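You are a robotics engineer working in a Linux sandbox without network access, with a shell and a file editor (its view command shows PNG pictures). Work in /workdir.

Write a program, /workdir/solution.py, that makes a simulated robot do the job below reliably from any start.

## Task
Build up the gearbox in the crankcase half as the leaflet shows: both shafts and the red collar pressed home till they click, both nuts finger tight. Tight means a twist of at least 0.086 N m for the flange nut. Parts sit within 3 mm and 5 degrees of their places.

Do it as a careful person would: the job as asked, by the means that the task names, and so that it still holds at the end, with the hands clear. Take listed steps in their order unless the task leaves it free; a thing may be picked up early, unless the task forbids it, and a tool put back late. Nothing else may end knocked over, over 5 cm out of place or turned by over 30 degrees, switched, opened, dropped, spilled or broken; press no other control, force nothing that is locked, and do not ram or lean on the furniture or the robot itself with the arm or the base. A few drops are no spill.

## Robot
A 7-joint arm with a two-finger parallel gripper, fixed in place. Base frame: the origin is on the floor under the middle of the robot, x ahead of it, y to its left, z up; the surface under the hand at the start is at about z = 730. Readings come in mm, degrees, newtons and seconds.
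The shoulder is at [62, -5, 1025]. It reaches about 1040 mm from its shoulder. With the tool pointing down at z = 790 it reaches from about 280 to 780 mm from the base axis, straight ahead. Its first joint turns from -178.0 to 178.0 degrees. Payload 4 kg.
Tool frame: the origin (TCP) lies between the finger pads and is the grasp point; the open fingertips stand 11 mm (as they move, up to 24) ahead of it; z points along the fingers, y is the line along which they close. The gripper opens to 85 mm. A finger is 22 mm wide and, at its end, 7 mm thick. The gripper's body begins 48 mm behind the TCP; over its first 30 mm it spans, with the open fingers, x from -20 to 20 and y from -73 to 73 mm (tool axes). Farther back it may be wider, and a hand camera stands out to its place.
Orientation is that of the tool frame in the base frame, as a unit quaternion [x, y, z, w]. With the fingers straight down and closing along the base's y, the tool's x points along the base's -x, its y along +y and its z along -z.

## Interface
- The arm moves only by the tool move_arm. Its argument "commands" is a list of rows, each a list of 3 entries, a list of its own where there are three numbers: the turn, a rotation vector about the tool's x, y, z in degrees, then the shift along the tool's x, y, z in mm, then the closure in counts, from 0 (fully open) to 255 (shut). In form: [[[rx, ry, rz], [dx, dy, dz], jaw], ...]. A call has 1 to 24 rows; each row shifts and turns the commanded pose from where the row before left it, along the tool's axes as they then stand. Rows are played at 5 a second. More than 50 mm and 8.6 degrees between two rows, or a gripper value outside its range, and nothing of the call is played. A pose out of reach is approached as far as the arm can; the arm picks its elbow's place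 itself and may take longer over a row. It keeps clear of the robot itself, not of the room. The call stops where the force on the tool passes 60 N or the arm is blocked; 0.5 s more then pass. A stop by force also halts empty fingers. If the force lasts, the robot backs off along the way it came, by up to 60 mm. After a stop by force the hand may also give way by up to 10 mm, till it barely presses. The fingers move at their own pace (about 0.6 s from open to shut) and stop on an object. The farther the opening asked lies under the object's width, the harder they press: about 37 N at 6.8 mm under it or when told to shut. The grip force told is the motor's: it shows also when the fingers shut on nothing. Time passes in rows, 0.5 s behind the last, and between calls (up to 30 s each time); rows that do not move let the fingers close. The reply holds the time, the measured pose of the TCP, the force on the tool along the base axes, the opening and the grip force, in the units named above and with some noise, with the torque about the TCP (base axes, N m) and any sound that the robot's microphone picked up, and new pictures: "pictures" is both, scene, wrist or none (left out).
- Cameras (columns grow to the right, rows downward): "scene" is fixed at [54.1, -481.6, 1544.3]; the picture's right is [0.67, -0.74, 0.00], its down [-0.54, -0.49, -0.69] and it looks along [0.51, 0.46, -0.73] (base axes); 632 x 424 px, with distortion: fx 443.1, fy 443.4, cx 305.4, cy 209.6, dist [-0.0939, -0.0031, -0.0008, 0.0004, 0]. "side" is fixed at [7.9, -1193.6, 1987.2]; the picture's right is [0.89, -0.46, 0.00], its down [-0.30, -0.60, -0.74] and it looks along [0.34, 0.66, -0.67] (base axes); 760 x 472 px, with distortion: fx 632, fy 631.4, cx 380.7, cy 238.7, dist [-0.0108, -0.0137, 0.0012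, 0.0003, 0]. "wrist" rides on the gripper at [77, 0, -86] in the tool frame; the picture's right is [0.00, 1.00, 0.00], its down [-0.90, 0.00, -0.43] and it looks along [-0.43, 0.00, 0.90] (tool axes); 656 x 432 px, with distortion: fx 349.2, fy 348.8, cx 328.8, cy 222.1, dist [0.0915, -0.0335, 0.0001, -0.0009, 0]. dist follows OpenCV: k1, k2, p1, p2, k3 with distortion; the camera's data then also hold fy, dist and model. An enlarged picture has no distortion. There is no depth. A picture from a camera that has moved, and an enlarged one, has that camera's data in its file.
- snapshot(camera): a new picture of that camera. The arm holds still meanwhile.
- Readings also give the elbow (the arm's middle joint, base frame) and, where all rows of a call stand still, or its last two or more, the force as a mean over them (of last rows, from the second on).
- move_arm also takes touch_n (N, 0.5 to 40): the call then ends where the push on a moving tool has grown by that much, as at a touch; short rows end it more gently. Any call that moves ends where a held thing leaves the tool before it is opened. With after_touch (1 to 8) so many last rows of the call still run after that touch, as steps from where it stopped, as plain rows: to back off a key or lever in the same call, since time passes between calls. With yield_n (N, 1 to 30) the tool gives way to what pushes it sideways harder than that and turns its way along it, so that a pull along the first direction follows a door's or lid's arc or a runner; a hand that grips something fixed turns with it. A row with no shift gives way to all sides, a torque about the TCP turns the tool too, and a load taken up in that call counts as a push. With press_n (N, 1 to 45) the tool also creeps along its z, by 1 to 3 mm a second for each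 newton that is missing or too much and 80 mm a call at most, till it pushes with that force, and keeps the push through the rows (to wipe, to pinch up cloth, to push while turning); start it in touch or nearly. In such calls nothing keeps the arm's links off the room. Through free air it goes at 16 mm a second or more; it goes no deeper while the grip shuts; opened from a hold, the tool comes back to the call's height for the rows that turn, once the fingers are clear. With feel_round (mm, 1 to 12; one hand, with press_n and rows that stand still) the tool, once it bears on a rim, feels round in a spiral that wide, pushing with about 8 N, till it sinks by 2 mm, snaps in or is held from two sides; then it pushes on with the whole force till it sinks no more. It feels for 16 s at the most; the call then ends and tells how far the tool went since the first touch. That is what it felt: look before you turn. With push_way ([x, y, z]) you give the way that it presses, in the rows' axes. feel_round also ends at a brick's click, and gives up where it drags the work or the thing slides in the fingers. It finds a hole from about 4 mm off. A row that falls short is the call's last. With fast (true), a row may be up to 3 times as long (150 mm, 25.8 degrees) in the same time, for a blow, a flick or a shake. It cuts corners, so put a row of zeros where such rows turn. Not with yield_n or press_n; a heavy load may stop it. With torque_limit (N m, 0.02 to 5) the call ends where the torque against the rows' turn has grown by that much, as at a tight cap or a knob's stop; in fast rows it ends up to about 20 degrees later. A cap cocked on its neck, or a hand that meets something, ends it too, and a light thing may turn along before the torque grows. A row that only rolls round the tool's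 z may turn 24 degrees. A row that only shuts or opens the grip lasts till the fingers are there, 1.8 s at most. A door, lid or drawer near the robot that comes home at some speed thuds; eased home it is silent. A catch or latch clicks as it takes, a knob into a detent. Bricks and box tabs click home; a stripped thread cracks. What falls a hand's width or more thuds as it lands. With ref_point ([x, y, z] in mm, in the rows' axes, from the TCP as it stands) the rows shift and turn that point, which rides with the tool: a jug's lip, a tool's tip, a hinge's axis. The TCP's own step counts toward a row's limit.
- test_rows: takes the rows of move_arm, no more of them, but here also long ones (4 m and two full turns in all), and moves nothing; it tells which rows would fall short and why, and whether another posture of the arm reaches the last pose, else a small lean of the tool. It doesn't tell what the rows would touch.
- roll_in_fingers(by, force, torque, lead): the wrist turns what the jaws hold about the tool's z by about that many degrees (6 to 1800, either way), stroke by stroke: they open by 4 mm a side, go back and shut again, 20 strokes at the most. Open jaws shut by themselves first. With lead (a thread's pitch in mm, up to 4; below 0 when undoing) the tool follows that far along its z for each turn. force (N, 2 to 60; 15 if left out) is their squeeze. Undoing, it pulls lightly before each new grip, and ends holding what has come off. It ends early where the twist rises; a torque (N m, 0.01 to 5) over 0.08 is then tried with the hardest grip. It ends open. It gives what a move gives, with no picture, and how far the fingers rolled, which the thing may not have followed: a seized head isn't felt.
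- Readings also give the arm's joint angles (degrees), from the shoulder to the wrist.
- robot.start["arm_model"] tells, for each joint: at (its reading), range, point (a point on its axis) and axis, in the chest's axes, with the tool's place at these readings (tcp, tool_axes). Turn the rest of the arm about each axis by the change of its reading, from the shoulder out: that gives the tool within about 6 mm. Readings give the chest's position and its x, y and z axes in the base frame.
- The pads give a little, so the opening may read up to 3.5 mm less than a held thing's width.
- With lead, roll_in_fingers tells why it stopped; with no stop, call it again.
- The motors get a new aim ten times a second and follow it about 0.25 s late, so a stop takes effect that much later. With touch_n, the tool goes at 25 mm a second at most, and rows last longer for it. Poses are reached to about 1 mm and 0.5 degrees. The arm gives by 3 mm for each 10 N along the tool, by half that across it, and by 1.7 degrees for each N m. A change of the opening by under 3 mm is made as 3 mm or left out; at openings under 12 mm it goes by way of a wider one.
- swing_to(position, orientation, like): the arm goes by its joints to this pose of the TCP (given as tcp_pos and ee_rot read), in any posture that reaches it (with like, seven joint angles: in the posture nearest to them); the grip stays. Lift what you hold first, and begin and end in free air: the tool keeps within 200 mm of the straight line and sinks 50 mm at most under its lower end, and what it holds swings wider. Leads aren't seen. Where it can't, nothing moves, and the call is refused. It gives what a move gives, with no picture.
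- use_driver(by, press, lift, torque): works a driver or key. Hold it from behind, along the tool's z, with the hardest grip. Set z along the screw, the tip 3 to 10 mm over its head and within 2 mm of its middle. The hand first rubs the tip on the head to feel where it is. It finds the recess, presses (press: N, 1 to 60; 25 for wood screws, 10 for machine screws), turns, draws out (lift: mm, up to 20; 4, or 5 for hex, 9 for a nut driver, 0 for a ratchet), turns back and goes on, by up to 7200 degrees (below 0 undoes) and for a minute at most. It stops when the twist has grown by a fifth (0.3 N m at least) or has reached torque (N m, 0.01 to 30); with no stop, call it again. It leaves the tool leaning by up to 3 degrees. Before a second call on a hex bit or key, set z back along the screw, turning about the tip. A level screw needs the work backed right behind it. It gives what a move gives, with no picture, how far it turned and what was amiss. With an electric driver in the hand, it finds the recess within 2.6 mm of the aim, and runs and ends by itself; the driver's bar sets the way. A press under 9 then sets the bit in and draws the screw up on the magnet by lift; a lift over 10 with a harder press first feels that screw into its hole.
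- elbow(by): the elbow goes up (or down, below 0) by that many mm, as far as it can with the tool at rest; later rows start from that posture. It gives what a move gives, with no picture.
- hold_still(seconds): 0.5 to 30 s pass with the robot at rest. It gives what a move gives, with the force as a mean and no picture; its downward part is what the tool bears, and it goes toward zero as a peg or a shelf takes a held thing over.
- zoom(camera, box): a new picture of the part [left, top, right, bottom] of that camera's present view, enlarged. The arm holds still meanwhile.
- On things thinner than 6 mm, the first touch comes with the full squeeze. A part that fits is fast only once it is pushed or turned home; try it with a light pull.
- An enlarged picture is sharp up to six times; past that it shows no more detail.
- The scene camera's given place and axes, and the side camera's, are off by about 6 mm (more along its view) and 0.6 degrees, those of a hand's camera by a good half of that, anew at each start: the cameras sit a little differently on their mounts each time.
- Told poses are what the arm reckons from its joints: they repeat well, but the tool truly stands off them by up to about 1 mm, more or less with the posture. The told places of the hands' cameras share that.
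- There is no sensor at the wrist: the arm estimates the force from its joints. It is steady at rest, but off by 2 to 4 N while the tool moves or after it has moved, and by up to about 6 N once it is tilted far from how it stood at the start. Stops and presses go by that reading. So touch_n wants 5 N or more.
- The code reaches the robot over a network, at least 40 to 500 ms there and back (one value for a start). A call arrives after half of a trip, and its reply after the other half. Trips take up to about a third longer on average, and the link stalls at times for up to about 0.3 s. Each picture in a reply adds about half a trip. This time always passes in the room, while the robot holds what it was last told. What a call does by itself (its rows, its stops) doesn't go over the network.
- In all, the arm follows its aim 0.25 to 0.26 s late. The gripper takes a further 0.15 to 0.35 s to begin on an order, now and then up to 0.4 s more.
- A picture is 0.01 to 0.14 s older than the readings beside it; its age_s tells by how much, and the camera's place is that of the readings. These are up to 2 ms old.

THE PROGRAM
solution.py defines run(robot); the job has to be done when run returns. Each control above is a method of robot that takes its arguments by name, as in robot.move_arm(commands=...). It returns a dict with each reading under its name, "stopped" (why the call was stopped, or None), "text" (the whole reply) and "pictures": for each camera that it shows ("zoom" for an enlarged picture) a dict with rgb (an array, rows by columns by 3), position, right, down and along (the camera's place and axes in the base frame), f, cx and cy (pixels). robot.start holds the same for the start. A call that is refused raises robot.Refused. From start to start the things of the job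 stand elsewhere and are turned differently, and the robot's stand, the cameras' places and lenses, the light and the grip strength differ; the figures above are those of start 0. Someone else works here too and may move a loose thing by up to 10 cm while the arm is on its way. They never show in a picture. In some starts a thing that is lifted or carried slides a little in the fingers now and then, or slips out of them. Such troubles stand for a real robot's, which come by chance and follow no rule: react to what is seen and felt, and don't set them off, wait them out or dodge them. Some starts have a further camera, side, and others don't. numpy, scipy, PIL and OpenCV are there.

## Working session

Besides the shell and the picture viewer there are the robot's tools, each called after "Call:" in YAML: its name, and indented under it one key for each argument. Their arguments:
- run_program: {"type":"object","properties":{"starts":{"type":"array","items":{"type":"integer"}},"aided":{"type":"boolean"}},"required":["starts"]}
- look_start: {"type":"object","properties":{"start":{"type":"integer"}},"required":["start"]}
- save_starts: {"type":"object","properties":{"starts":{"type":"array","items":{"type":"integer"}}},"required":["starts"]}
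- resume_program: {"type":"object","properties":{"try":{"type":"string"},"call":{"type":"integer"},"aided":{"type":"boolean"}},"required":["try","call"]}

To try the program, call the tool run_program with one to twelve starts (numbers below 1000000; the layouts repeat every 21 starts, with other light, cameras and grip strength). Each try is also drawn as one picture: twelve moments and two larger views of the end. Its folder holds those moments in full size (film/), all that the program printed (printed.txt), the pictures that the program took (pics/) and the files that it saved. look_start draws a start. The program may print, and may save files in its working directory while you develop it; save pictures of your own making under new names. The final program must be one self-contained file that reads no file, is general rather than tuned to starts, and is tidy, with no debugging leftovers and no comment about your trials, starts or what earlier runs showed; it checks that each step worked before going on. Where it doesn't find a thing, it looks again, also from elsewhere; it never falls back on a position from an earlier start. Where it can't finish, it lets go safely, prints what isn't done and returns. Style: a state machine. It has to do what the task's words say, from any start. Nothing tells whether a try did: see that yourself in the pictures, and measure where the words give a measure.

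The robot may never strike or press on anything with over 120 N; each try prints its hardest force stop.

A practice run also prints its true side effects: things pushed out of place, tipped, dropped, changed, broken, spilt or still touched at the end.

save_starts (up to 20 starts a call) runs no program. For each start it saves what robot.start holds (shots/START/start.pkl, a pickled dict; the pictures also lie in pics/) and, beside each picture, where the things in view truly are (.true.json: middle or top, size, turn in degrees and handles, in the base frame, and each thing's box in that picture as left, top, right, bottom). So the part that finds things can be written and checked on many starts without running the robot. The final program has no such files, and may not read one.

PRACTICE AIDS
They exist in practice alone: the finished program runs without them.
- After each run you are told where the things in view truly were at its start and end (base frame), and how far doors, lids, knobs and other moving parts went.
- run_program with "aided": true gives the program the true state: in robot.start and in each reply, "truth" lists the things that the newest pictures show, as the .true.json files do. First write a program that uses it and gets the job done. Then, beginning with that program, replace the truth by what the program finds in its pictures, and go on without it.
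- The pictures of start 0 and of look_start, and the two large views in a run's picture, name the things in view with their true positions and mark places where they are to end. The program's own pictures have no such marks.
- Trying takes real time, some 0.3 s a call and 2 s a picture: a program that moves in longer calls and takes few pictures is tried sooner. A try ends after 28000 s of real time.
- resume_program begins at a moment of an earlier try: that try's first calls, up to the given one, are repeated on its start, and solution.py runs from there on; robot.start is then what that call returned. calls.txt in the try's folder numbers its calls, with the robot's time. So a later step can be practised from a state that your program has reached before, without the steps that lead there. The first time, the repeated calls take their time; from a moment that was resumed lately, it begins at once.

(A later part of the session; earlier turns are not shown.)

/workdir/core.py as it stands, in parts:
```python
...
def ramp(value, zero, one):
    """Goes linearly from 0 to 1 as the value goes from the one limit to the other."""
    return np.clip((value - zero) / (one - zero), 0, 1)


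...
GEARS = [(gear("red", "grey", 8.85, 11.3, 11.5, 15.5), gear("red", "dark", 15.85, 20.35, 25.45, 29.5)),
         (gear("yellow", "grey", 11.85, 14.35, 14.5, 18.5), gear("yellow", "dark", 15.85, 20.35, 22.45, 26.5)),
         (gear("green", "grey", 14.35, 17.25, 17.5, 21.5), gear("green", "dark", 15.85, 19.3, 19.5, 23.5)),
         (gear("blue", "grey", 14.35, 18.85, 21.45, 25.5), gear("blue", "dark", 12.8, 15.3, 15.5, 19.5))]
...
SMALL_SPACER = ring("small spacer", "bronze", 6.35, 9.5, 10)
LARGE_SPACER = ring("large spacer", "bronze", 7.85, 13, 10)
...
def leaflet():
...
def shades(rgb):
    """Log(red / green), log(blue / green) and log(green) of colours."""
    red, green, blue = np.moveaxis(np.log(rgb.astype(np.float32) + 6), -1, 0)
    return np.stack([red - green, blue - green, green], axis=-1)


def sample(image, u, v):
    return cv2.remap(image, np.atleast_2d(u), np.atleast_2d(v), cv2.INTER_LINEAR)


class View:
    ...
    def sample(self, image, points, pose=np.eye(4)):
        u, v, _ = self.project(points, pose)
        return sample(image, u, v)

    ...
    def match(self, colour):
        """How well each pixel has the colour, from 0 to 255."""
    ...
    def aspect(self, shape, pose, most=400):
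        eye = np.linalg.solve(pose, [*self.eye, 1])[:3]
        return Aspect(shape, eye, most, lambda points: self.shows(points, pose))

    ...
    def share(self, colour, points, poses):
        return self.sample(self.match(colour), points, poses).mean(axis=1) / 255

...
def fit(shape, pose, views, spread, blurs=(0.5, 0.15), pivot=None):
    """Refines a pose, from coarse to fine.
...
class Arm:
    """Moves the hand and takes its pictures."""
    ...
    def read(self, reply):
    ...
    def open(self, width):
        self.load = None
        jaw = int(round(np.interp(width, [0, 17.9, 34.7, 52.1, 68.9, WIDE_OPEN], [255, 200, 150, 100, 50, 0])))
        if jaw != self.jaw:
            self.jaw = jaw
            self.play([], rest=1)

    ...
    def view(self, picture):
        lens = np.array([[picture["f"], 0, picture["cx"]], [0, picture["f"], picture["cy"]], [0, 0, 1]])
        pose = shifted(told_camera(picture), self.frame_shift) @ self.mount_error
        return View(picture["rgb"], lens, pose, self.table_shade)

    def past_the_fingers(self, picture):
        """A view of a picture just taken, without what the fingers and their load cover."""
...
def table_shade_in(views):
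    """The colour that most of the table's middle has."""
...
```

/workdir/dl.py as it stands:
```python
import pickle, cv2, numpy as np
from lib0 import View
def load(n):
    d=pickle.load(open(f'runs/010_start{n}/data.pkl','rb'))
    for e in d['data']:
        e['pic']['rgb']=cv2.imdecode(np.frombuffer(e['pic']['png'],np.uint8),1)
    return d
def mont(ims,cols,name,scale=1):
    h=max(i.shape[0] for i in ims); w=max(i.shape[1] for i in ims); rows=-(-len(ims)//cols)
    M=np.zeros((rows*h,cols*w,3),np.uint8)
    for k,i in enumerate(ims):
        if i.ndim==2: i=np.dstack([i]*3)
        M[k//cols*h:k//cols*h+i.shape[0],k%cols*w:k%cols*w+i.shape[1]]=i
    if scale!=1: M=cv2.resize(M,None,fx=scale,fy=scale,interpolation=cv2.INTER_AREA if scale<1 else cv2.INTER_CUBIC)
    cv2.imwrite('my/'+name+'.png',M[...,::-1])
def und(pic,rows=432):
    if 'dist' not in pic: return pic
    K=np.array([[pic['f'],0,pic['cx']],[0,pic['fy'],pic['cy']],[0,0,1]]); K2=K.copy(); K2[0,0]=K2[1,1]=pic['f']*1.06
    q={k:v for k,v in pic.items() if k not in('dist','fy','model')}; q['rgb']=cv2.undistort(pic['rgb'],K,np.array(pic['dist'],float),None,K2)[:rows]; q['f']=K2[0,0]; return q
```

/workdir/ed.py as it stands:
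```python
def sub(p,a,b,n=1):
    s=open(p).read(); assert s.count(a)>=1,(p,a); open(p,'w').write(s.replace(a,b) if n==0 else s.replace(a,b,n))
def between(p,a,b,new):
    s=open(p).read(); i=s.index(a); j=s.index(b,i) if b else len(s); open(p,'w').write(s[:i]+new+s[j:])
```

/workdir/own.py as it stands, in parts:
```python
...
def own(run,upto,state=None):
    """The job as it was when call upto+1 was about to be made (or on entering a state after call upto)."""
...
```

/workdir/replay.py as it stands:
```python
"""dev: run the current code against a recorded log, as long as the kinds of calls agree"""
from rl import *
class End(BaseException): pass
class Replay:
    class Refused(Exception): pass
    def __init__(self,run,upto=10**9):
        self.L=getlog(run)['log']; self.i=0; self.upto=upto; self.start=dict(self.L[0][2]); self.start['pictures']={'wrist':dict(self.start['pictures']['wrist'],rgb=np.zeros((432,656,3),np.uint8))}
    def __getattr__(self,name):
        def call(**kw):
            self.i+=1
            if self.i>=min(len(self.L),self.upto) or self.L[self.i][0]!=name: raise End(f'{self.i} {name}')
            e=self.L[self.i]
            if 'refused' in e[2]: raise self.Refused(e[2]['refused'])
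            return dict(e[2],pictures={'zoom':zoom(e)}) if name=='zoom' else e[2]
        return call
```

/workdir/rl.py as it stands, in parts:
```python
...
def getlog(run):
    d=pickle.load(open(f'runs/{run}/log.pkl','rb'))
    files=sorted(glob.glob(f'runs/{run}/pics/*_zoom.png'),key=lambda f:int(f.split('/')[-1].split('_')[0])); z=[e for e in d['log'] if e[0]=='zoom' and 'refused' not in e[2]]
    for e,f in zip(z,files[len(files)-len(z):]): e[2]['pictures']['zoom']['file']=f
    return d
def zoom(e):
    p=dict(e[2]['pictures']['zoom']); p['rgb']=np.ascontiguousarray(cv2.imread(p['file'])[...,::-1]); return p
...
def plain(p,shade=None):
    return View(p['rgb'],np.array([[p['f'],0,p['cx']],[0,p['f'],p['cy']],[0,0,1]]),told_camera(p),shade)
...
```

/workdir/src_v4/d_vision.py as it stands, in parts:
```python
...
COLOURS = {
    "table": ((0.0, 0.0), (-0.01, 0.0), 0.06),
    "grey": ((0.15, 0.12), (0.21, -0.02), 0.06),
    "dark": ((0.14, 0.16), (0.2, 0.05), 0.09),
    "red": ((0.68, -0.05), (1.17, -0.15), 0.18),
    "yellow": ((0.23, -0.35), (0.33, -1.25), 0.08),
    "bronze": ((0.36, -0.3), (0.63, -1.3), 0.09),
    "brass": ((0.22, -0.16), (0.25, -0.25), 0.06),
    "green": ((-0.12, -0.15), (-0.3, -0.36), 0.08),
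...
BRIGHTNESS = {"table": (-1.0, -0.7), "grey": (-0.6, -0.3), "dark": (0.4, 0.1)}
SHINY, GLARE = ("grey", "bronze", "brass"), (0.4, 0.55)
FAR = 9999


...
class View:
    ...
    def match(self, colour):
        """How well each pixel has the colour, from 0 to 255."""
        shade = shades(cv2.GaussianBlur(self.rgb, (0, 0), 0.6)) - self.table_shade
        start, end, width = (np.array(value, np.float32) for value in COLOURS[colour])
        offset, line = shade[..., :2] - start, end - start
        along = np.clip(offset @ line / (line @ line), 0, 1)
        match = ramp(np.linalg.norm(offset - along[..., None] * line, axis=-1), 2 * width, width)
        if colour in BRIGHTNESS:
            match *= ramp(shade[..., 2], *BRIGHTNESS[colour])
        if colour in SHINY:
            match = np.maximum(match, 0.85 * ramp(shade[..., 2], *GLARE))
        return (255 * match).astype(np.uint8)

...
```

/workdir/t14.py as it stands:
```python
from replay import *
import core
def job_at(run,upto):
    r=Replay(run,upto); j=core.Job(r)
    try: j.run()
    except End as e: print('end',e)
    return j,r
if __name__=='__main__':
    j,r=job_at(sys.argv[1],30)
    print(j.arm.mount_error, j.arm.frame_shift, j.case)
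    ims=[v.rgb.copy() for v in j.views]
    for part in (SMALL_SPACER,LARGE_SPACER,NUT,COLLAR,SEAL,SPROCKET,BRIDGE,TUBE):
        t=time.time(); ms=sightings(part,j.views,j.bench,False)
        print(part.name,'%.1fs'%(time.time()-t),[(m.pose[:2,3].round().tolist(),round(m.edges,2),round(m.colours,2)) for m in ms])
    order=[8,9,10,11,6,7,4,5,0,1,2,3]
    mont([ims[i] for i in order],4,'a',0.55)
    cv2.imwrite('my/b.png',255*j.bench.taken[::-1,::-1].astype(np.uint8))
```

```bash
cd /workdir && cat > t56.py <<'EOF'
from rl import *
from own import own
run='022_start38'
j=own(run,181,'find'); a=j.arm; d=getlog(run); L=d['log']; N=d['notes']
print('table shade',a.table_shade)
ims=[]
for c,part in ((184,GEARS[1][1]),(645,SMALL_SPACER),(759,LARGE_SPACER)):
    n=[n for n in N if n[1]=='fit' and abs(n[0]-c)<3 and n[3]>1.0][0]
    v=a.view(zoom(L[n[0]])); asp=v.aspect(part.shape,n[6])
    ims+= [v.rgb, v.match('yellow' if c==184 else 'bronze')]
    for col,pts in asp.patches.items():
        s=shades(v.sample(v.rgb,pts,n[6])[0])-a.table_shade
        print(part.name,col,np.quantile(s,[.1,.5,.9],axis=0).T.round(2).tolist(), v.sample(v.rgb,pts,n[6])[0].mean(0))
    s=shades(v.sample(v.rgb,asp.surround,n[6])[0])-a.table_shade; print('  surround',np.median(s,0))
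mont(ims,2,'a')
EOF
(ulimit -v 3000000; python3 t56.py)
```

```text
The dark shaft is in place: it clicked.
The bright shaft is in place: it clicked.
The red ringed bright gear is in place.
The red ringed dark gear is in place.
The yellow ringed bright gear is in place.
end state
table shade [-0.1  -0.17  5.06]
yellow ringed dark gear dark [[0.15, 0.16, 0.17], [0.13, 0.15, 0.16], [-0.31, -0.17, -0.09]] [132.82 123.8  120.67]
yellow ringed dark gear yellow [[0.1, 0.1, 0.11], [-0.74, -0.69, -0.57], [0.49, 0.5, 0.51]] [254.7  253.17 106.42]
  surround [-0.    0.01 -0.  ]
small spacer bronze [[0.11, 0.21, 0.37], [-0.47, -0.37, -0.31], [0.08, 0.39, 0.49]] [245.97 216.55 125.29]
  surround [-0.    0.01 -0.03]
large spacer bronze [[0.1, 0.11, 0.25], [-0.39, -0.33, -0.21], [0.34, 0.49, 0.51]] [253.18 242.32 148.33]
  surround [ 0.05  0.   -0.07]
```

View /workdir/my/a.png

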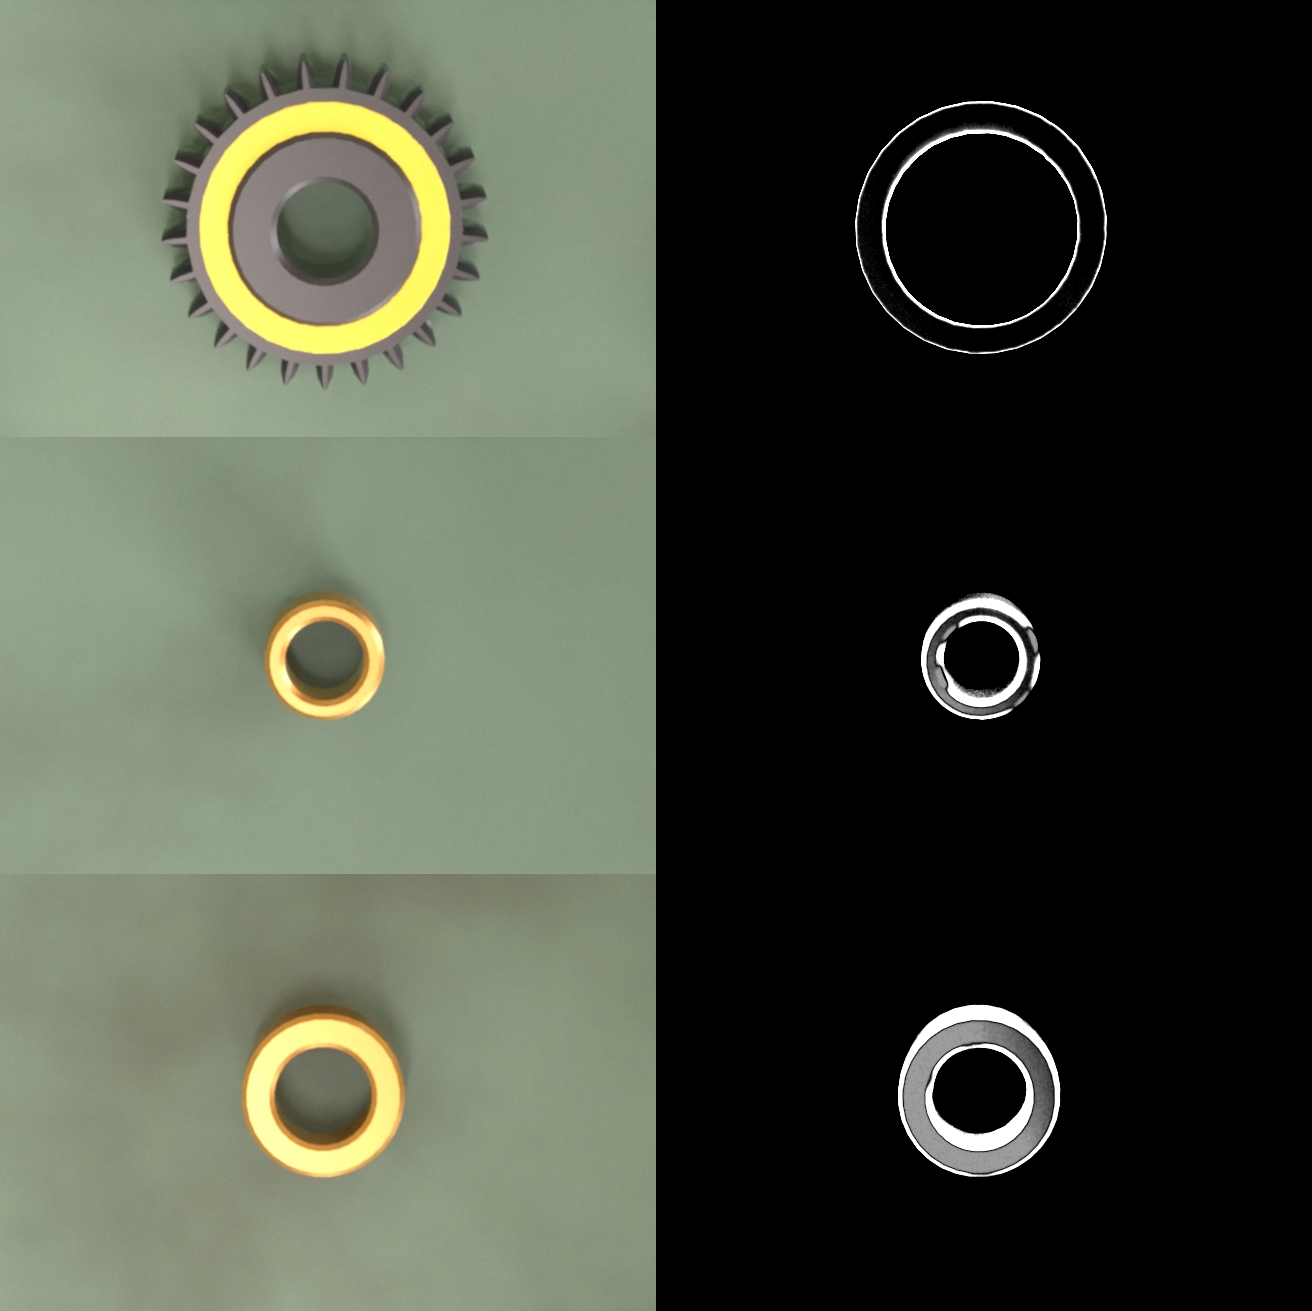

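```bash
cd /workdir && cat > t57.py <<'EOF'
# dataset of close-ups of identified parts (first FIND close-up with good edges) for all runs
from rl import *
import os,replay
runs=[r for r in sorted(os.listdir('runs')) if r[:3] in('017','020','021','022') and os.path.exists(f'runs/{r}/log.pkl')]
P={s.part.name:s.part for s in leaflet()}
D={}
for run in runs:
    r=replay.Replay(run); a=Arm(r); L=r.L; N=getlog(run)['notes']; views=[]
    for i in range(1,20):
        if L[i][0]=='zoom': views.append(a.past_the_fingers(zoom(L[i])))
        else: a.read(L[i][2])
    sh=table_shade_in(views); st=None; items=[]; seen=set()
    for n in N:
        if n[1]=='state': st=n[2]; part=n[3]
        elif n[1]=='fit' and st in('find','carry') and n[2]==part and n[3]>0.95 and (n[0],n[2]) not in seen and L[n[0]][0]=='zoom':
            seen.add((n[0],n[2])); items.append((st,n[0],n[2],n[6],n[4]))
    D[run]=(sh,items)
    low=sorted((round(float(c),2),s[:1],p[:14]) for s,_,p,_,c in items)[:5]
    print(run,sh,low)
pickle.dump(D,open('my/col.pkl','wb'))
EOF
(ulimit -v 3000000; python3 t57.py)
```

```text
017_start1 [-0.09 -0.21  4.64] [(0.38, 'c', 'red collar'), (0.43, 'c', 'front sprocket'), (0.45, 'c', 'red collar'), (0.61, 'c', 'flange nut'), (0.7, 'c', 'bright shaft')]
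017_start13 [-0.1  -0.21  4.87] [(0.42, 'f', 'red collar'), (0.48, 'f', 'red collar'), (0.5, 'f', 'red collar'), (0.7, 'c', 'yellow ringed '), (0.74, 'c', 'red collar')]
017_start15 [-0.12 -0.16  4.93] [(0.77, 'c', 'flange nut'), (0.78, 'c', 'yellow ringed '), (0.84, 'c', 'distance tube'), (0.88, 'c', 'bright shaft'), (0.9, 'c', 'flange nut')]
017_start16 [-0.09 -0.19  4.91] [(0.84, 'c', 'bright shaft'), (0.84, 'c', 'red ringed bri'), (0.89, 'c', 'distance tube'), (0.93, 'c', 'distance tube'), (0.93, 'f', 'blue ringed br')]
017_start17 [-0.1  -0.18  5.01] [(0.72, 'c', 'distance tube'), (0.75, 'f', 'large spacer'), (0.76, 'c', 'red ringed bri'), (0.82, 'f', 'small spacer'), (0.87, 'c', 'bright shaft')]
017_start19 [-0.15 -0.17  4.95] [(0.84, 'c', 'bright shaft'), (0.89, 'c', 'red ringed bri'), (0.91, 'f', 'red ringed bri'), (0.93, 'c', 'yellow ringed '), (0.95, 'f', 'red ringed dar')]
017_start3 [-0.16 -0.15  4.92] [(0.85, 'c', 'flange nut'), (0.89, 'c', 'red ringed bri'), (0.91, 'c', 'bright shaft'), (0.93, 'c', 'green ringed d'), (0.93, 'f', 'flange nut')]
017_start4 [-0.1  -0.17  4.79] [(0.83, 'c', 'red ringed bri'), (0.87, 'c', 'green ringed b'), (0.94, 'c', 'bright shaft'), (0.94, 'c', 'distance tube'), (0.95, 'f', 'green ringed d')]
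017_start7 [-0.14 -0.16  4.87] [(0.67, 'c', 'bright shaft'), (0.8, 'c', 'distance tube'), (0.9, 'c', 'distance tube'), (0.9, 'c', 'red ringed bri'), (0.9, 'c', 'yellow ringed ')]
017_start8 [-0.1  -0.18  4.88] [(0.54, 'c', 'green ringed b'), (0.58, 'c', 'yellow ringed '), (0.7, 'c', 'green ringed d'), (0.74, 'c', 'bright shaft'), (0.75, 'c', 'flange nut')]
020_start20 [-0.1  -0.22  4.88] [(0.79, 'c', 'flange nut'), (0.86, 'c', 'bright shaft'), (0.87, 'f', 'flange nut'), (0.88, 'c', 'flange nut'), (0.88, 'c', 'red ringed bri')]
020_start21 [-0.1  -0.18  4.88] [(0.81, 'c', 'red collar'), (0.86, 'c', 'flange nut'), (0.86, 'f', 'small spacer'), (0.88, 'f', 'flange nut'), (0.91, 'c', 'bright shaft')]
020_start22 [-0.1  -0.16  4.8 ] [(0.51, 'c', 'front sprocket'), (0.75, 'c', 'blue ringed da'), (0.75, 'c', 'distance tube'), (0.8, 'c', 'flange nut'), (0.83, 'c', 'red collar')]
020_start23 [-0.1  -0.16  4.94] [(0.63, 'c', 'green ringed d'), (0.64, 'c', 'red collar'), (0.66, 'c', 'distance tube'), (0.76, 'f', 'flange nut'), (0.79, 'c', 'distance tube')]
020_start24 [-0.1  -0.2   4.96] [(0.65, 'f', 'small spacer'), (0.7, 'f', 'yellow ringed '), (0.76, 'f', 'small spacer'), (0.76, 'f', 'small spacer'), (0.78, 'f', 'small spacer')]
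020_start25 [-0.08 -0.17  4.87] [(0.65, 'c', 'green ringed b'), (0.84, 'f', 'flange nut'), (0.86, 'c', 'flange nut'), (0.86, 'f', 'small spacer'), (0.87, 'c', 'bright shaft')]
020_start26 [-0.08 -0.16  4.88] [(0.8, 'c', 'bright shaft'), (0.82, 'f', 'large spacer'), (0.84, 'f', 'small spacer'), (0.87, 'c', 'distance tube'), (0.88, 'c', 'red ringed bri')]
020_start27 [-0.04 -0.2   4.92] [(0.66, 'f', 'flange nut'), (0.72, 'c', 'red collar'), (0.82, 'c', 'bright shaft'), (0.84, 'f', 'large spacer'), (0.85, 'c', 'flange nut')]
021_start28 [-0.12 -0.14  4.84] [(0.69, 'c', 'distance tube'), (0.76, 'c', 'bright shaft'), (0.81, 'c', 'red collar'), (0.83, 'f', 'flange nut'), (0.85, 'c', 'flange nut')]
021_start29 [-0.11 -0.17  4.84] [(0.96, 'c', 'dark shaft'), (0.97, 'c', 'dark shaft'), (0.97, 'c', 'dark shaft'), (0.99, 'c', 'dark shaft'), (0.99, 'c', 'dark shaft')]
021_start30 [-0.12 -0.19  4.92] [(0.84, 'c', 'bright shaft'), (0.84, 'c', 'flange nut'), (0.85, 'c', 'flange nut'), (0.87, 'f', 'flange nut'), (0.89, 'c', 'red ringed bri')]
021_start31 [-0.07 -0.15  4.8 ] [(0.8, 'c', 'red ringed bri'), (0.86, 'c', 'red collar'), (0.88, 'c', 'flange nut'), (0.89, 'c', 'red ringed bri'), (0.9, 'c', 'distance tube')]
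021_start32 [-0.09 -0.2   4.91] [(0.74, 'f', 'small spacer'), (0.82, 'f', 'large spacer'), (0.83, 'c', 'bright shaft'), (0.83, 'c', 'flange nut'), (0.85, 'c', 'flange nut')]
021_start33 [-0.09 -0.19  4.88] [(0.63, 'f', 'yellow ringed '), (0.84, 'f', 'large spacer'), (0.85, 'c', 'flange nut'), (0.86, 'c', 'bright shaft'), (0.88, 'c', 'red ringed bri')]
021_start34 [-0.11 -0.17  4.77] [(0.79, 'c', 'red collar'), (0.82, 'c', 'bright shaft'), (0.83, 'f', 'small spacer'), (0.86, 'f', 'flange nut'), (0.87, 'c', 'red ringed bri')]
021_start35 [-0.15 -0.17  4.8 ] [(0.82, 'c', 'flange nut'), (0.83, 'c', 'flange nut'), (0.87, 'f', 'flange nut'), (0.88, 'f', 'large spacer'), (0.89, 'c', 'bright shaft')]
022_start36 [-0.11 -0.16  4.82] [(0.81, 'c', 'flange nut'), (0.85, 'f', 'small spacer'), (0.86, 'c', 'green ringed d'), (0.87, 'c', 'bright shaft'), (0.87, 'c', 'red ringed bri')]
022_start37 [-0.11 -0.21  4.73] [(0.84, 'c', 'bright shaft'), (0.88, 'c', 'distance tube'), (0.88, 'f', 'flange nut'), (0.89, 'f', 'front sprocket'), (0.9, 'c', 'red ringed bri')]
022_start38 [-0.1  -0.17  5.06] [(0.1, 'f', 'yellow ringed '), (0.14, 'f', 'yellow ringed '), (0.15, 'f', 'yellow ringed '), (0.25, 'f', 'yellow ringed '), (0.25, 'f', 'yellow ringed ')]
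022_start39 [-0.11 -0.17  4.93] [(0.79, 'f', 'flange nut'), (0.81, 'c', 'flange nut'), (0.82, 'f', 'large spacer'), (0.83, 'c', 'flange nut'), (0.89, 'c', 'red ringed bri')]
022_start40 [-0.15 -0.16  4.8 ] [(0.52, 'c', 'distance tube'), (0.64, 'c', 'bright shaft'), (0.75, 'c', 'flange nut'), (0.86, 'c', 'distance tube'), (0.86, 'c', 'flange nut')]
022_start41 [-0.12 -0.19  4.89] [(0.82, 'c', 'flange nut'), (0.84, 'c', 'flange nut'), (0.88, 'c', 'bright shaft'), (0.88, 'f', 'flange nut'), (0.9, 'c', 'distance tube')]
022_start42 [-0.14 -0.16  4.82] [(0.74, 'c', 'red collar'), (0.87, 'c', 'flange nut'), (0.88, 'c', 'distance tube'), (0.88, 'f', 'flange nut'), (0.89, 'c', 'bright shaft')]
022_start43 [-0.07 -0.21  4.85] [(0.7, 'c', 'distance tube'), (0.75, 'c', 'flange nut'), (0.82, 'c', 'front sprocket'), (0.88, 'c', 'bright shaft'), (0.89, 'c', 'red ringed bri')]
```

```bash
cd /workdir && cat > t58.py <<'EOF'
from rl import *
D=pickle.load(open('my/col.pkl','rb')); P={s.part.name:s.part for s in leaflet()}
S=[]; ims=[]
for run,(sh,items) in D.items():
    L=getlog(run)['log']; N=getlog(run)['notes']
    for st,i,name,pose,c in items:
        if c>0.72: continue
        v=plain(zoom(L[i]),sh); shape=P[name].shape
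        m=fit(shape,pose,[v],[3,3,3,0,0,0],(1,.4,.15)); asp=v.aspect(shape,m.pose)
        out=''
        for col,pts in asp.patches.items():
            px=v.sample(v.rgb,pts,m.pose)[0]; s=shades(px)-sh; q=v.share(col,pts,m.pose[None])[0]
            if q<0.75: out+=f' | {col} {q:.2f} {np.median(s,0)} {np.median(px,0)}'
        print(run[4:],st,i,name,'%.2f e%.2f'%(c,m.edges),out)
        if out and len(ims)<24 and not(run=='022_start38' and len(ims)>20): ims.append(cv2.resize(v.rgb,(328,216)))
mont(ims,4,'a')
EOF
(ulimit -v 3000000; python3 t58.py)
```

```text
start1 carry 78 bright shaft 0.70 e1.13  | grey 0.69 [ 0.22 -0.    0.06] [122.5 104.   82.5]
start1 carry 251 green ringed dark gear 0.71 e1.35  | green 0.50 [-0.28 -0.48 -0.46] [37.5 59.5 26. ]
start1 carry 396 small spacer 0.71 e1.09 
start1 carry 565 flange nut 0.61 e0.86 
start1 carry 648 front sprocket 0.43 e1.02  | brass 0.41 [ 0.33 -0.31  0.02] [129.5 100.5  57.5]
start1 carry 671 red collar 0.38 e1.11  | red 0.72 [ 1.23 -0.3  -1.03] [112.5  31.   16.5]
start1 carry 676 red collar 0.45 e1.31 
start13 carry 209 yellow ringed dark gear 0.70 e1.48 
start13 find 791 red collar 0.48 e1.22 
start13 find 795 red collar 0.42 e1.23 
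start13 find 799 red collar 0.50 e1.24 
start7 carry 166 bright shaft 0.67 e1.21  | grey 0.69 [0.17 0.01 0.08] [142. 135. 114.]
start8 carry 227 yellow ringed dark gear 0.58 e1.59  | yellow 0.61 [ 0.29 -0.28  0.47] [250.  205.  123.5]
start8 carry 254 green ringed bright gear 0.54 e1.43  | green 0.31 [ 0.01 -0.03 -0.02] [113.  123.5  99. ]
start8 carry 280 green ringed dark gear 0.70 e1.44  | green 0.50 [-0.03 -0.06  0.04] [111.5 131.   99. ]
start22 carry 653 front sprocket 0.51 e1.13  | brass 0.52 [ 0.32 -0.29 -0.03] [141. 112.  69.]
start23 carry 239 green ringed dark gear 0.63 e1.45  | dark 0.53 [ 0.28 -0.04 -0.93] [61. 49. 41.]
start23 carry 345 distance tube 0.66 e1.11  | grey 0.67 [ 0.19 -0.05 -0.39] [97.  88.5 71. ]
start23 carry 593 red collar 0.64 e1.14  | red 0.62 [ 1.23 -0.31 -1.43] [91.5 27.5 13.5]
start24 find 180 yellow ringed dark gear 0.70 e1.59  | yellow 0.49 [ 0.13 -0.55  0.57] [255. 246. 114.]
start24 find 651 small spacer 0.65 e1.17  | bronze 0.65 [ 0.2  -0.22  0.46] [244.  220.5 142.5]
start25 carry 217 green ringed bright gear 0.65 e1.53  | green 0.44 [-0.07 -0.03 -0.02] [102.5 122.  100. ]
start27 find 531 flange nut 0.66 e1.34  | bronze 0.66 [ 0.26 -0.42  0.42] [254.5 203.  105.5]
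start28 carry 366 distance tube 0.69 e1.07  | grey 0.73 [ 0.18  0.01 -0.36] [88.  82.5 69. ]
start33 find 181 yellow ringed dark gear 0.63 e1.45  | yellow 0.40 [ 0.13 -0.6   0.65] [255.  245.5 109. ]
start38 find 159 yellow ringed bright gear 0.69 e1.14  | yellow 0.57 [ 0.15 -0.66  0.45] [255. 240. 102.]
start38 find 184 yellow ringed dark gear 0.14 e1.24  | yellow 0.04 [ 0.1  -0.68  0.5 ] [255. 254. 105.]
start38 find 205 yellow ringed dark gear 0.25 e1.27  | yellow 0.07 [ 0.12 -0.75  0.49] [255.  249.   96.5]
start38 find 267 yellow ringed dark gear 0.25 e1.24  | yellow 0.08 [ 0.1  -0.54  0.51] [255.  255.  122.5]
start38 find 333 yellow ringed dark gear 0.10 e1.17  | yellow 0.03 [ 0.1  -0.79  0.5 ] [255. 254.  94.]
start38 find 397 yellow ringed dark gear 0.15 e1.23  | yellow 0.03 [ 0.1  -0.62  0.51] [255. 255. 112.]
start38 find 645 small spacer 0.47 e1.03  | bronze 0.48 [ 0.2  -0.36  0.4 ] [255.  228.5 130.5]
start38 find 673 small spacer 0.46 e1.05  | bronze 0.47 [ 0.2  -0.39  0.4 ] [254.5 228.  127. ]
start38 find 759 large spacer 0.45 e1.05  | bronze 0.62 [ 0.11 -0.35  0.49] [255.  250.  145.5]
start38 find 787 large spacer 0.55 e1.04  | bronze 0.61 [ 0.22 -0.44  0.38] [255. 223. 115.]
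start38 find 896 flange nut 0.62 e1.15  | bronze 0.63 [ 0.13 -0.35  0.48] [255. 247. 145.]
start38 find 935 front sprocket 0.60 e1.07  | brass 0.61 [ 0.1  -0.15  0.5 ] [255. 254. 183.]
start40 carry 79 bright shaft 0.64 e0.78  | grey 0.65 [ 0.18  0.01 -0.08] [113. 107.  90.]
start40 carry 347 distance tube 0.52 e0.64  | grey 0.54 [ 0.2  -0.05 -0.41] [78.5 75.  60. ]
start43 carry 369 distance tube 0.70 e1.22  | grey 0.70 [ 0.22  0.03 -0.1 ] [127.5 110.   91. ]
```

View /workdir/my/a.png

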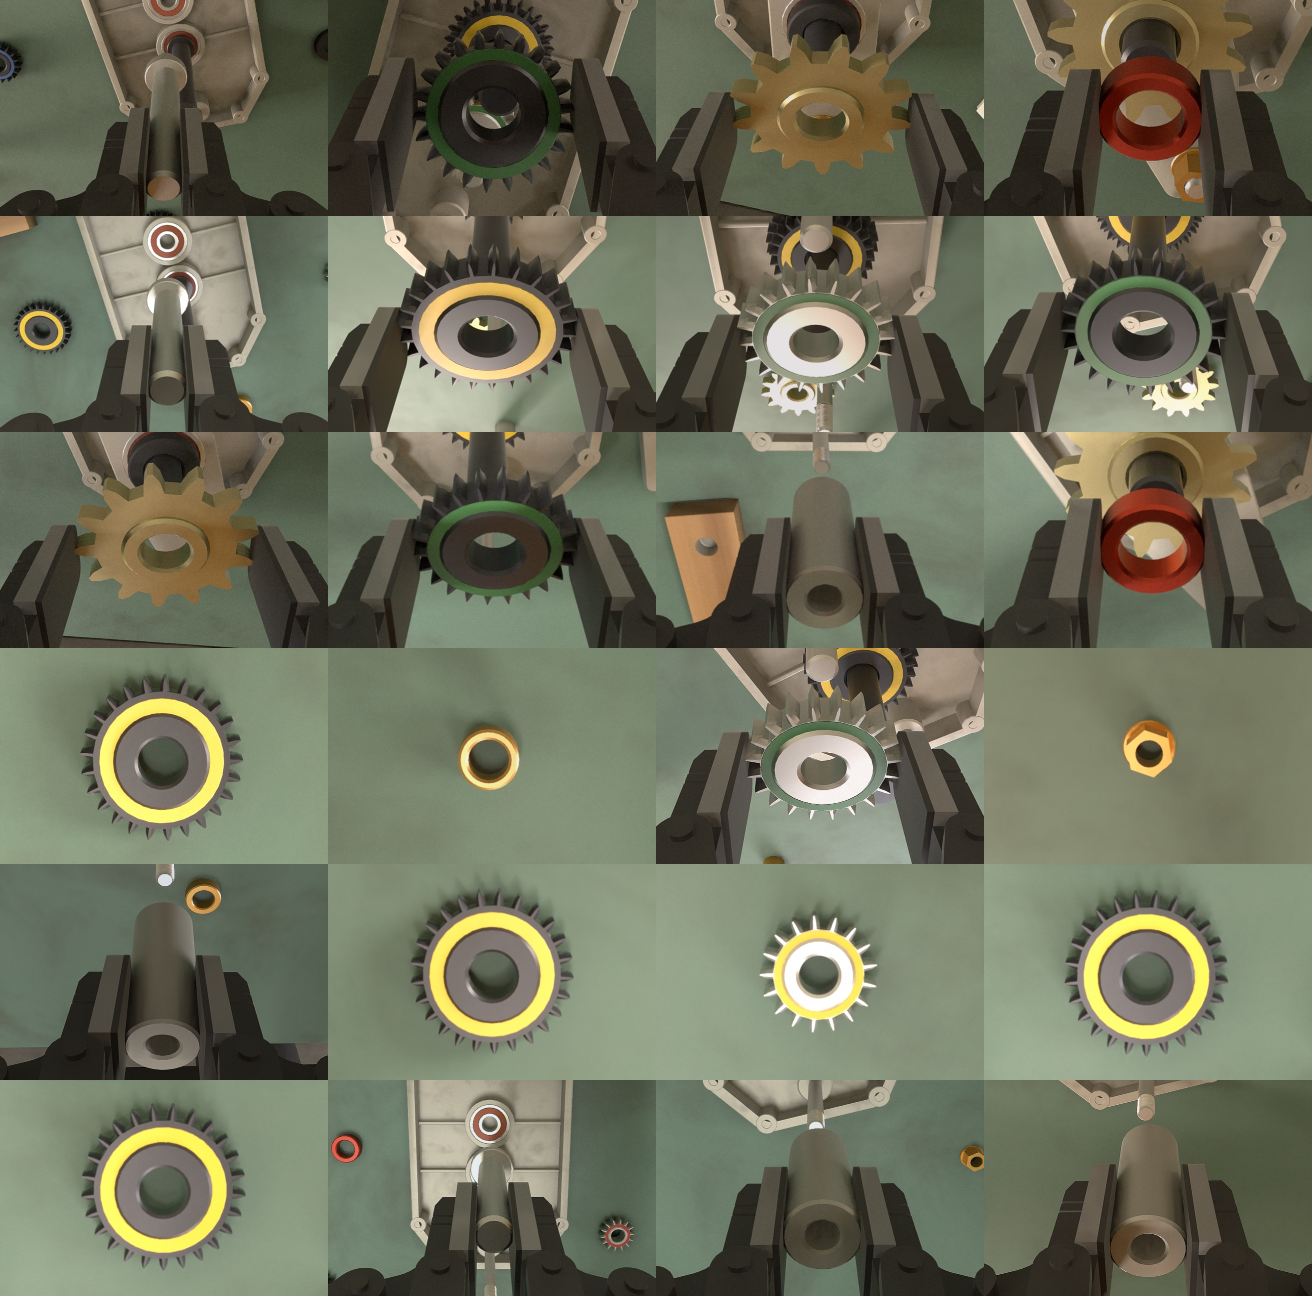

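```bash
cd /workdir && python3 - <<'EOF'
from ed import *
sub('src/d_vision.py','''"red": ((0.68, -0.05), (1.17, -0.15), 0.18),''','''"red": ((0.68, -0.03), (1.22, -0.22), 0.18),''')
sub('src/d_vision.py','''"brass": ((0.22, -0.16), (0.25, -0.25), 0.06),''','''"brass": ((0.22, -0.16), (0.29, -0.29), 0.06),''')
sub('src/d_vision.py','''SHINY, GLARE = ("grey", "bronze", "brass"), (0.4, 0.55)
''','''SHINY, GLARE = ("grey", "bronze", "brass"), (0.4, 0.55)
BURNT_OUT = 235, 250    # from where a channel of the picture tells less than there is
''')
between('src/d_vision.py','''        shade = shades(cv2.GaussianBlur''','''        return (255 * match)''','''        rgb = cv2.GaussianBlur(self.rgb, (0, 0), 0.6).astype(np.float32)
        shade, burnt = shades(rgb) - self.table_shade, ramp(rgb, *BURNT_OUT)
        start, end, width = (np.array(value, np.float32) for value in COLOURS[colour])
        offset, line = shade[..., :2] - start, end - start
        miss = offset - np.clip(offset @ line / (line @ line), 0, 1)[..., None] * line
        miss[..., 0] -= np.clip(miss[..., 0], -0.25 * burnt[..., 0], 0)
        match = ramp(np.linalg.norm(miss, axis=-1), 2 * width, width)
        if colour in BRIGHTNESS:
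            match *= ramp(shade[..., 2], *BRIGHTNESS[colour])
        if colour in SHINY:
            match = np.maximum(match, 0.85 * np.maximum(ramp(shade[..., 2], *GLARE), burnt[..., 1]))
''')
EOF
sed -n '/def match/,/astype(np.uint8)/p' src/d_vision.py; python3 mk.py; (ulimit -v 3000000; python3 t58.py); cat t37.py
```

```text
    def match(self, colour):
        """How well each pixel has the colour, from 0 to 255."""
        rgb = cv2.GaussianBlur(self.rgb, (0, 0), 0.6).astype(np.float32)
        shade, burnt = shades(rgb) - self.table_shade, ramp(rgb, *BURNT_OUT)
        start, end, width = (np.array(value, np.float32) for value in COLOURS[colour])
        offset, line = shade[..., :2] - start, end - start
        miss = offset - np.clip(offset @ line / (line @ line), 0, 1)[..., None] * line
        miss[..., 0] -= np.clip(miss[..., 0], -0.25 * burnt[..., 0], 0)
        match = ramp(np.linalg.norm(miss, axis=-1), 2 * width, width)
        if colour in BRIGHTNESS:
            match *= ramp(shade[..., 2], *BRIGHTNESS[colour])
        if colour in SHINY:
            match = np.maximum(match, 0.85 * np.maximum(ramp(shade[..., 2], *GLARE), burnt[..., 1]))
        return (255 * match).astype(np.uint8)
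start1 carry 78 bright shaft 0.70 e1.13  | grey 0.69 [ 0.22 -0.    0.06] [122.5 104.   82.5]
start1 carry 251 green ringed dark gear 0.71 e1.35  | green 0.50 [-0.28 -0.48 -0.46] [37.5 59.5 26. ]
start1 carry 396 small spacer 0.71 e1.09 
start1 carry 565 flange nut 0.61 e0.86 
start1 carry 648 front sprocket 0.43 e1.07  | brass 0.74 [ 0.33 -0.31  0.01] [129.   99.5  56. ]
start1 carry 671 red collar 0.38 e1.12 
start1 carry 676 red collar 0.45 e1.31 
start13 carry 209 yellow ringed dark gear 0.70 e1.48 
start13 find 791 red collar 0.48 e1.21 
start13 find 795 red collar 0.42 e1.23 
start13 find 799 red collar 0.50 e1.23 
start7 carry 166 bright shaft 0.67 e1.21  | grey 0.69 [0.17 0.01 0.08] [142. 135. 114.]
start8 carry 227 yellow ringed dark gear 0.58 e1.59  | yellow 0.61 [ 0.29 -0.28  0.47] [250.  205.  123.5]
start8 carry 254 green ringed bright gear 0.54 e1.43  | green 0.31 [ 0.01 -0.03 -0.02] [113.  123.5  99. ]
start8 carry 280 green ringed dark gear 0.70 e1.44  | green 0.50 [-0.03 -0.06  0.04] [111.5 131.   99. ]
start22 carry 653 front sprocket 0.51 e1.15  | brass 0.68 [ 0.32 -0.29 -0.03] [141.  112.   68.5]
start23 carry 239 green ringed dark gear 0.63 e1.45  | dark 0.53 [ 0.28 -0.04 -0.93] [61. 49. 41.]
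start23 carry 345 distance tube 0.66 e1.11  | grey 0.67 [ 0.19 -0.05 -0.39] [97.  88.5 71. ]
start23 carry 593 red collar 0.64 e1.15 
start24 find 180 yellow ringed dark gear 0.70 e1.58 
start24 find 651 small spacer 0.65 e1.16 
start25 carry 217 green ringed bright gear 0.65 e1.53  | green 0.44 [-0.07 -0.03 -0.02] [102.5 122.  100. ]
start27 find 531 flange nut 0.66 e1.34 
start28 carry 366 distance tube 0.69 e1.07  | grey 0.73 [ 0.18  0.01 -0.36] [88.  82.5 69. ]
start33 find 181 yellow ringed dark gear 0.63 e1.46 
start38 find 159 yellow ringed bright gear 0.69 e1.19 
start38 find 184 yellow ringed dark gear 0.14 e1.35 
start38 find 205 yellow ringed dark gear 0.25 e1.36 
start38 find 267 yellow ringed dark gear 0.25 e1.37 
start38 find 333 yellow ringed dark gear 0.10 e1.36 
start38 find 397 yellow ringed dark gear 0.15 e1.35 
start38 find 645 small spacer 0.47 e1.06 
start38 find 673 small spacer 0.46 e1.07 
start38 find 759 large spacer 0.45 e1.09 
start38 find 787 large spacer 0.55 e1.07 
start38 find 896 flange nut 0.62 e1.15 
start38 find 935 front sprocket 0.60 e1.07 
start40 carry 79 bright shaft 0.64 e0.78  | grey 0.65 [ 0.18  0.01 -0.08] [113. 107.  90.]
start40 carry 347 distance tube 0.52 e0.64  | grey 0.54 [ 0.2  -0.05 -0.41] [78.5 75.  60. ]
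start43 carry 369 distance tube 0.70 e1.22  | grey 0.70 [ 0.22  0.03 -0.1 ] [127.5 110.   91. ]
"""dev: surveys of recorded runs against the truth"""
from t17 import *
from t12 import truth
import resource
for run in sys.argv[1:]:
    n=int(run.split('start')[1])%21; T=truth(n); t=time.time(); j,r=job_at(run,30); line=''
    for part in dict.fromkeys(s.part for s in leaflet()):
        S=sightings(part,j.views,j.bench,False)
        tr=[u['centre'][:2] for u in T if u['name'].split()[0]==part.name.split()[0] and u['name'].split()[-2:][0]==part.name.split()[-2] or u['name'].endswith(part.name) or (part.name.endswith('spacer') and u['name'].startswith(part.name.split()[0]))]
        ok=[any(np.linalg.norm(m.pose[:2,3]-c)<7 for c in tr) for m in S[:3]]
        if not ok or (tr and not ok[0]): line+=f"{part.name.replace(' ringed','')[:11]} "+' '.join(('*' if o else '')+f'{m.score:.1f}' for m,o in zip(S,ok))+'; '
    print(run,'case',j.case is not None,line,'%.0fs'%(time.time()-t),resource.getrusage(0).ru_maxrss//1000,flush=True)
```

```bash
cd /workdir && cat t17.py | head -20; (ulimit -v 3000000; export OMP_NUM_THREADS=1; timeout 550 python3 t37.py 022_start38 022_start36 022_start37 017_start17 020_start24 021_start33 > my/o1.txt 2>&1 & timeout 550 python3 t37.py 017_start1 017_start13 022_start40 022_start43 020_start27 021_start34 > my/o2.txt 2>&1; wait; cat my/o1.txt my/o2.txt)
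```

```text
from t14 import *
import os
def cached_job(run):
    f=f'runs/{run}/job.pkl'
    if not os.path.exists(f):
        j,r=job_at(run,30); a=j.arm; pickle.dump((a.mount,a.mount_error,a.frame_shift,a.table_shade,j.case),open(f,'wb'))
    r=Replay(run); a=Arm(r); a.mount,a.mount_error,a.frame_shift,a.table_shade,case=pickle.load(open(f,'rb')); return a,case
PARTS={s.part.name:s.part for s in leaflet()}
def last_reading(L,i):
    while 'tcp_pos' not in L[i][2]: i-=1
    return L[i][2]
def inhand(run):
    d=getlog(run); L=d['log']; a,case=cached_job(run); st=None
    for n in d['notes']:
        if n[1]=='state': st=n[2]
        if n[1]=='fit' and st=='carry' and n[2]!='case':
            r=last_reading(L,n[0]); yield n[0],PARTS[n[2]],a.view(zoom(L[n[0]])),tcp(r),r['gripper_width'],n[5],n[6],n[3],n[4]
if __name__=='__main__':
    ims=[]
    for i,part,v,hand,w,p0,p1,e,c in inhand('015_start7'):
end 30 move_arm
022_start38 case True  23s 284
end 30 move_arm
022_start36 case True  22s 316
end 30 move_arm
022_start37 case True red bright  2.6 *2.6 1.8;  21s 320
end 30 move_arm
017_start17 case True  21s 322
end 30 move_arm
020_start24 case True  21s 322
end 30 move_arm
021_start33 case True  20s 327
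end 21 move_arm
017_start1 case False  12s 246
end 30 move_arm
017_start13 case True  24s 317
end 30 move_arm
022_start40 case True  20s 317
end 30 move_arm
022_start43 case True  21s 317
end 30 move_arm
020_start27 case True  23s 323
end 30 move_arm
021_start34 case True  20s 323
```

```bash
cd /workdir && python3 sm.py 022_start41 413 460 -v | cut -c1-330; python3 sm.py 022_start41 110 126 -v | cut -c1-330
```

```text
413 zoom [255, 89, 403, 187]
 level=0.0
large spacer t711: NEXT@413
bearing bridge t711: FIND@413
414 move 9  t716 [750.4 179.  981.4] F [-1.   0.9  0.8] w85.2   
415 zoom [125, 0, 530, 270]
416 zoom [160, 24, 496, 248]
 (bearing bridge 1.47 0.99 0.9 d0.2) (bearing bridge 0.88 0.51 0.9 d2.0)
bearing bridge t716: PICK@416
417 move 1  t721 [750.3 178.8 981.5] F [-1.2  1.1  0.8] w49.2   
418 move 16  t724 [797.2 192.2 902.1] F [0.4 1.7 1.3] w49.2   
419 move 14 {'touch_n': 9} t730 [798.4 191.4 769.1] F [0.7 1.9 2.5] w49.2   
420 move 2  t731 [797.6 192.2 769.7] F [1.9 1.5 2.7] w49.2   
421 move 2  t732 [798.7 192.  769.5] F [1.1 1.9 2.5] w49.2   
422 move 2  t733 [797.3 191.8 769.1] F [1.2 1.7 1.6] w49.2   
423 move 2  t734 [798.1 191.7 770.1] F [-0.8  2.2  1.3] w49.2   
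424 move 5 {'touch_n': 9} t736 [798.  192.6 756.6] F [0.5 1.5 2. ] w49.2   
425 move 1  t737 [798.1 192.5 756.9] F [0.8 1.5 1.9] w46.3   
426 move 14 {'touch_n': 20} t741 [798.6 191.8 791.6] F [-0.4  0.6 -2.8] w46.3   
bearing bridge t741: CARRY@426
427 move 7  t743 [798.6 190.6 902.5] F [ 0.2  0.8 -2.2] w46.3   
428 move 19  t747 [502.7 351.5 932.7] F [ 1.3  0.5 -3. ] w46.3   
429 zoom [22, 25, 633, 432]
 (bearing bridge 1.19 0.96 0.6 d0.9) (bearing bridge 1.39 0.96 0.6 d0.8) (bearing bridge 1.19 0.96 0.6 d0.1)
bearing bridge t747: SET_DOWN@429
430 move 5  t749 [413.9 280.7 901.7] F [ 0.6 -0.6 -2.8] w46.3   
431 move 14 {'touch_n': 9} t755 [414.1 279.9 769.1] F [ 0.9 -0.2 -2.5] w46.3   
432 move 11 {'touch_n': 6} t758 [414.2 281.1 758.8] F [ 1.1  0.6 -1.9] w46.3 stopped in row 11: the force on the tool changed by as much as was ask  
433 move 1  t759 [414.4 281.2 759. ] F [0.9 0.7 0.9] w63.6   
bearing bridge t759: FIND@433
434 move 1  t761 [414.3 281.1 758.9] F [1.1 0.8 0.8] w85.2   
435 move 8  t764 [413.9 280.9 889.5] F [-0.5 -0.5 -1.2] w85.2   
436 move 5  t765 [408.1 275.5 986.6] F [ 0.3  1.  -0.4] w85.2   
437 zoom [125, 0, 530, 270]
438 zoom [159, 24, 495, 248]
 (bearing bridge 1.46 0.98 0.6 d0.1) (bearing bridge 0.88 0.46 0.6 d1.5)
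bearing bridge t765: PICK@438
439 move 1  t767 [408.2 275.5 986.3] F [ 0.1  1.  -0.4] w55.2   
440 move 5  t769 [414.1 282.1 894.5] F [-0.2 -0.4  0.1] w55.2   
441 move 14 {'touch_n': 9} t774 [414.6 281.6 764.4] F [0.3 1.7 0.4] w55.2   
442 move 2  t776 [413.7 282.2 763.3] F [0.9 0.  0.5] w55.2   
443 move 2  t776 [414.6 282.1 764.1] F [ 0.9 -0.7  0.8] w55.2   
444 move 4 {'touch_n': 9} t778 [413.3 282.5 752.5] F [-0.6 -1.4  1.7] w55.2   
445 move 1  t780 [413.7 282.2 752.8] F [-1.  -1.7  0.4] w46.1   
bearing bridge t780: CARRY@445
446 move 8  t782 [413.6 283.1 897.2] F [ 0.1  0.6 -1. ] w46.1   
447 move 12  t785 [605.6  12.5 898.6] F [ 0.1  0.7 -1.6] w46.1   
448 zoom [125, 0, 530, 270]
 (case 1.33 0.92 0.2 d0.3)
449 zoom [21, 23, 634, 432]
 (bearing bridge 1.34 0.99 0.1 d0.6) (bearing bridge 1.44 0.99 0.1 d0.6) (bearing bridge 1.35 0.99 0.1 d0.1)
bearing bridge t785: THREAD@449
450 move 2 {'touch_n': 9} t786 [604.2  13.2 887.5] F [ 0.5  0.3 -1. ] w46.1   
451 move 2  t787 [604.1  11.8 886.8] F [ 0.6  0.6 -1.3] w46.1   
452 move 2  t788 [605.   11.6 887.2] F [ 0.6  1.4 -2.2] w46.1   
453 move 2  t789 [604.4  12.8 887.4] F [ 1.   0.2 -3.2] w46.1   
454 move 2  t790 [604.2  11.9 887.9] F [ 1.1  1.2 -2. ] w46.1   
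455 move 7 {'touch_n': 6} t792 [604.3  12.2 877.8] F [ 1.3 -0.2 -0.9] w46.1   
456 move 15 {'touch_n': 6} t796 [604.5  11.8 843.3] F [-0.1  0.8  1.8] w46.1   
457 move 1  t797 [604.3  11.8 843.3] F [ 0.3  0.6 -0.3] w55.7   
bearing bridge t797: CHECK@457
458 move 5  t799 [603.4  12.3 893. ] F [-0.6  0.3 -0.8] w55.7   
459 move 1  t800 [603.6  12.4 893.1] F [-0.5  0.3 -0.4] w85.2   
460 move 14  t804 [597.5  12.4 947.1] F [0.  0.4 0.6] w85.2   

110 zoom [211, 59, 446, 216]
 level=1.0
bright shaft t176: NEXT@110
red ringed bright gear t176: FIND@110
111 move 12  t180 [ 430.  -271.2  986.6] F [-0.1  0.4  1.2] w85.2   
112 zoom [125, 0, 530, 270]
113 zoom [274, 102, 382, 174]
 (red ringed bri 0.98 0.94 1.0 d0.1) (red collar 0.65 0.75 0.8 d0.3) (red ringed dar 0.33 0.00 0.9 d0.4)
red ringed bright gear t180: PICK@113
114 move 1  t182 [ 430.1 -271.1  986.5] F [-0.1  0.4  0.7] w40.3   
115 move 9  t185 [ 435.5 -276.   896.6] F [-0.5  0.8 -0.4] w40.3   
116 move 13 {'touch_n': 9} t190 [ 435.  -274.5  768.9] F [0.1 1.  0.5] w40.3   
117 move 2  t192 [ 436.5 -274.5  768.1] F [0.2 1.  1.4] w40.3   
118 move 5 {'touch_n': 9} t193 [ 436.2 -274.8  753.9] F [-0.2 -0.3  0.4] w40.3   
119 move 1  t194 [ 436.1 -275.   753.9] F [-1.4 -0.1  0.5] w0.0   
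120 move 1  t195 [ 436.  -274.9  753.8] F [-1.3  0.1 -0.1] w40.1   
red ringed bright gear t195: FIND@120
121 move 1  t201 [ 436.1 -275.   753.9] F [-1.4  0.1  0. ] w84.7   
122 move 8  t203 [ 436.1 -275.2  886.7] F [ 0.6 -1.2 -1.7] w84.7   
123 move 9  t205 [ 429.8 -271.   986.4] F [0.3 0.3 0. ] w84.7   
124 zoom [125, 0, 530, 270]
125 zoom [343, 161, 451, 233]
 (red ringed bri 1.07 0.92 1.0 d0.2) (red collar 0.68 0.75 1.0 d0.4) (red ringed dar 0.34 0.00 1.0 d0.4)
red ringed bright gear t205: PICK@125
126 move 1  t208 [ 429.8 -271.   986.3] F [0.5 0.4 0.1] w40.3   
```

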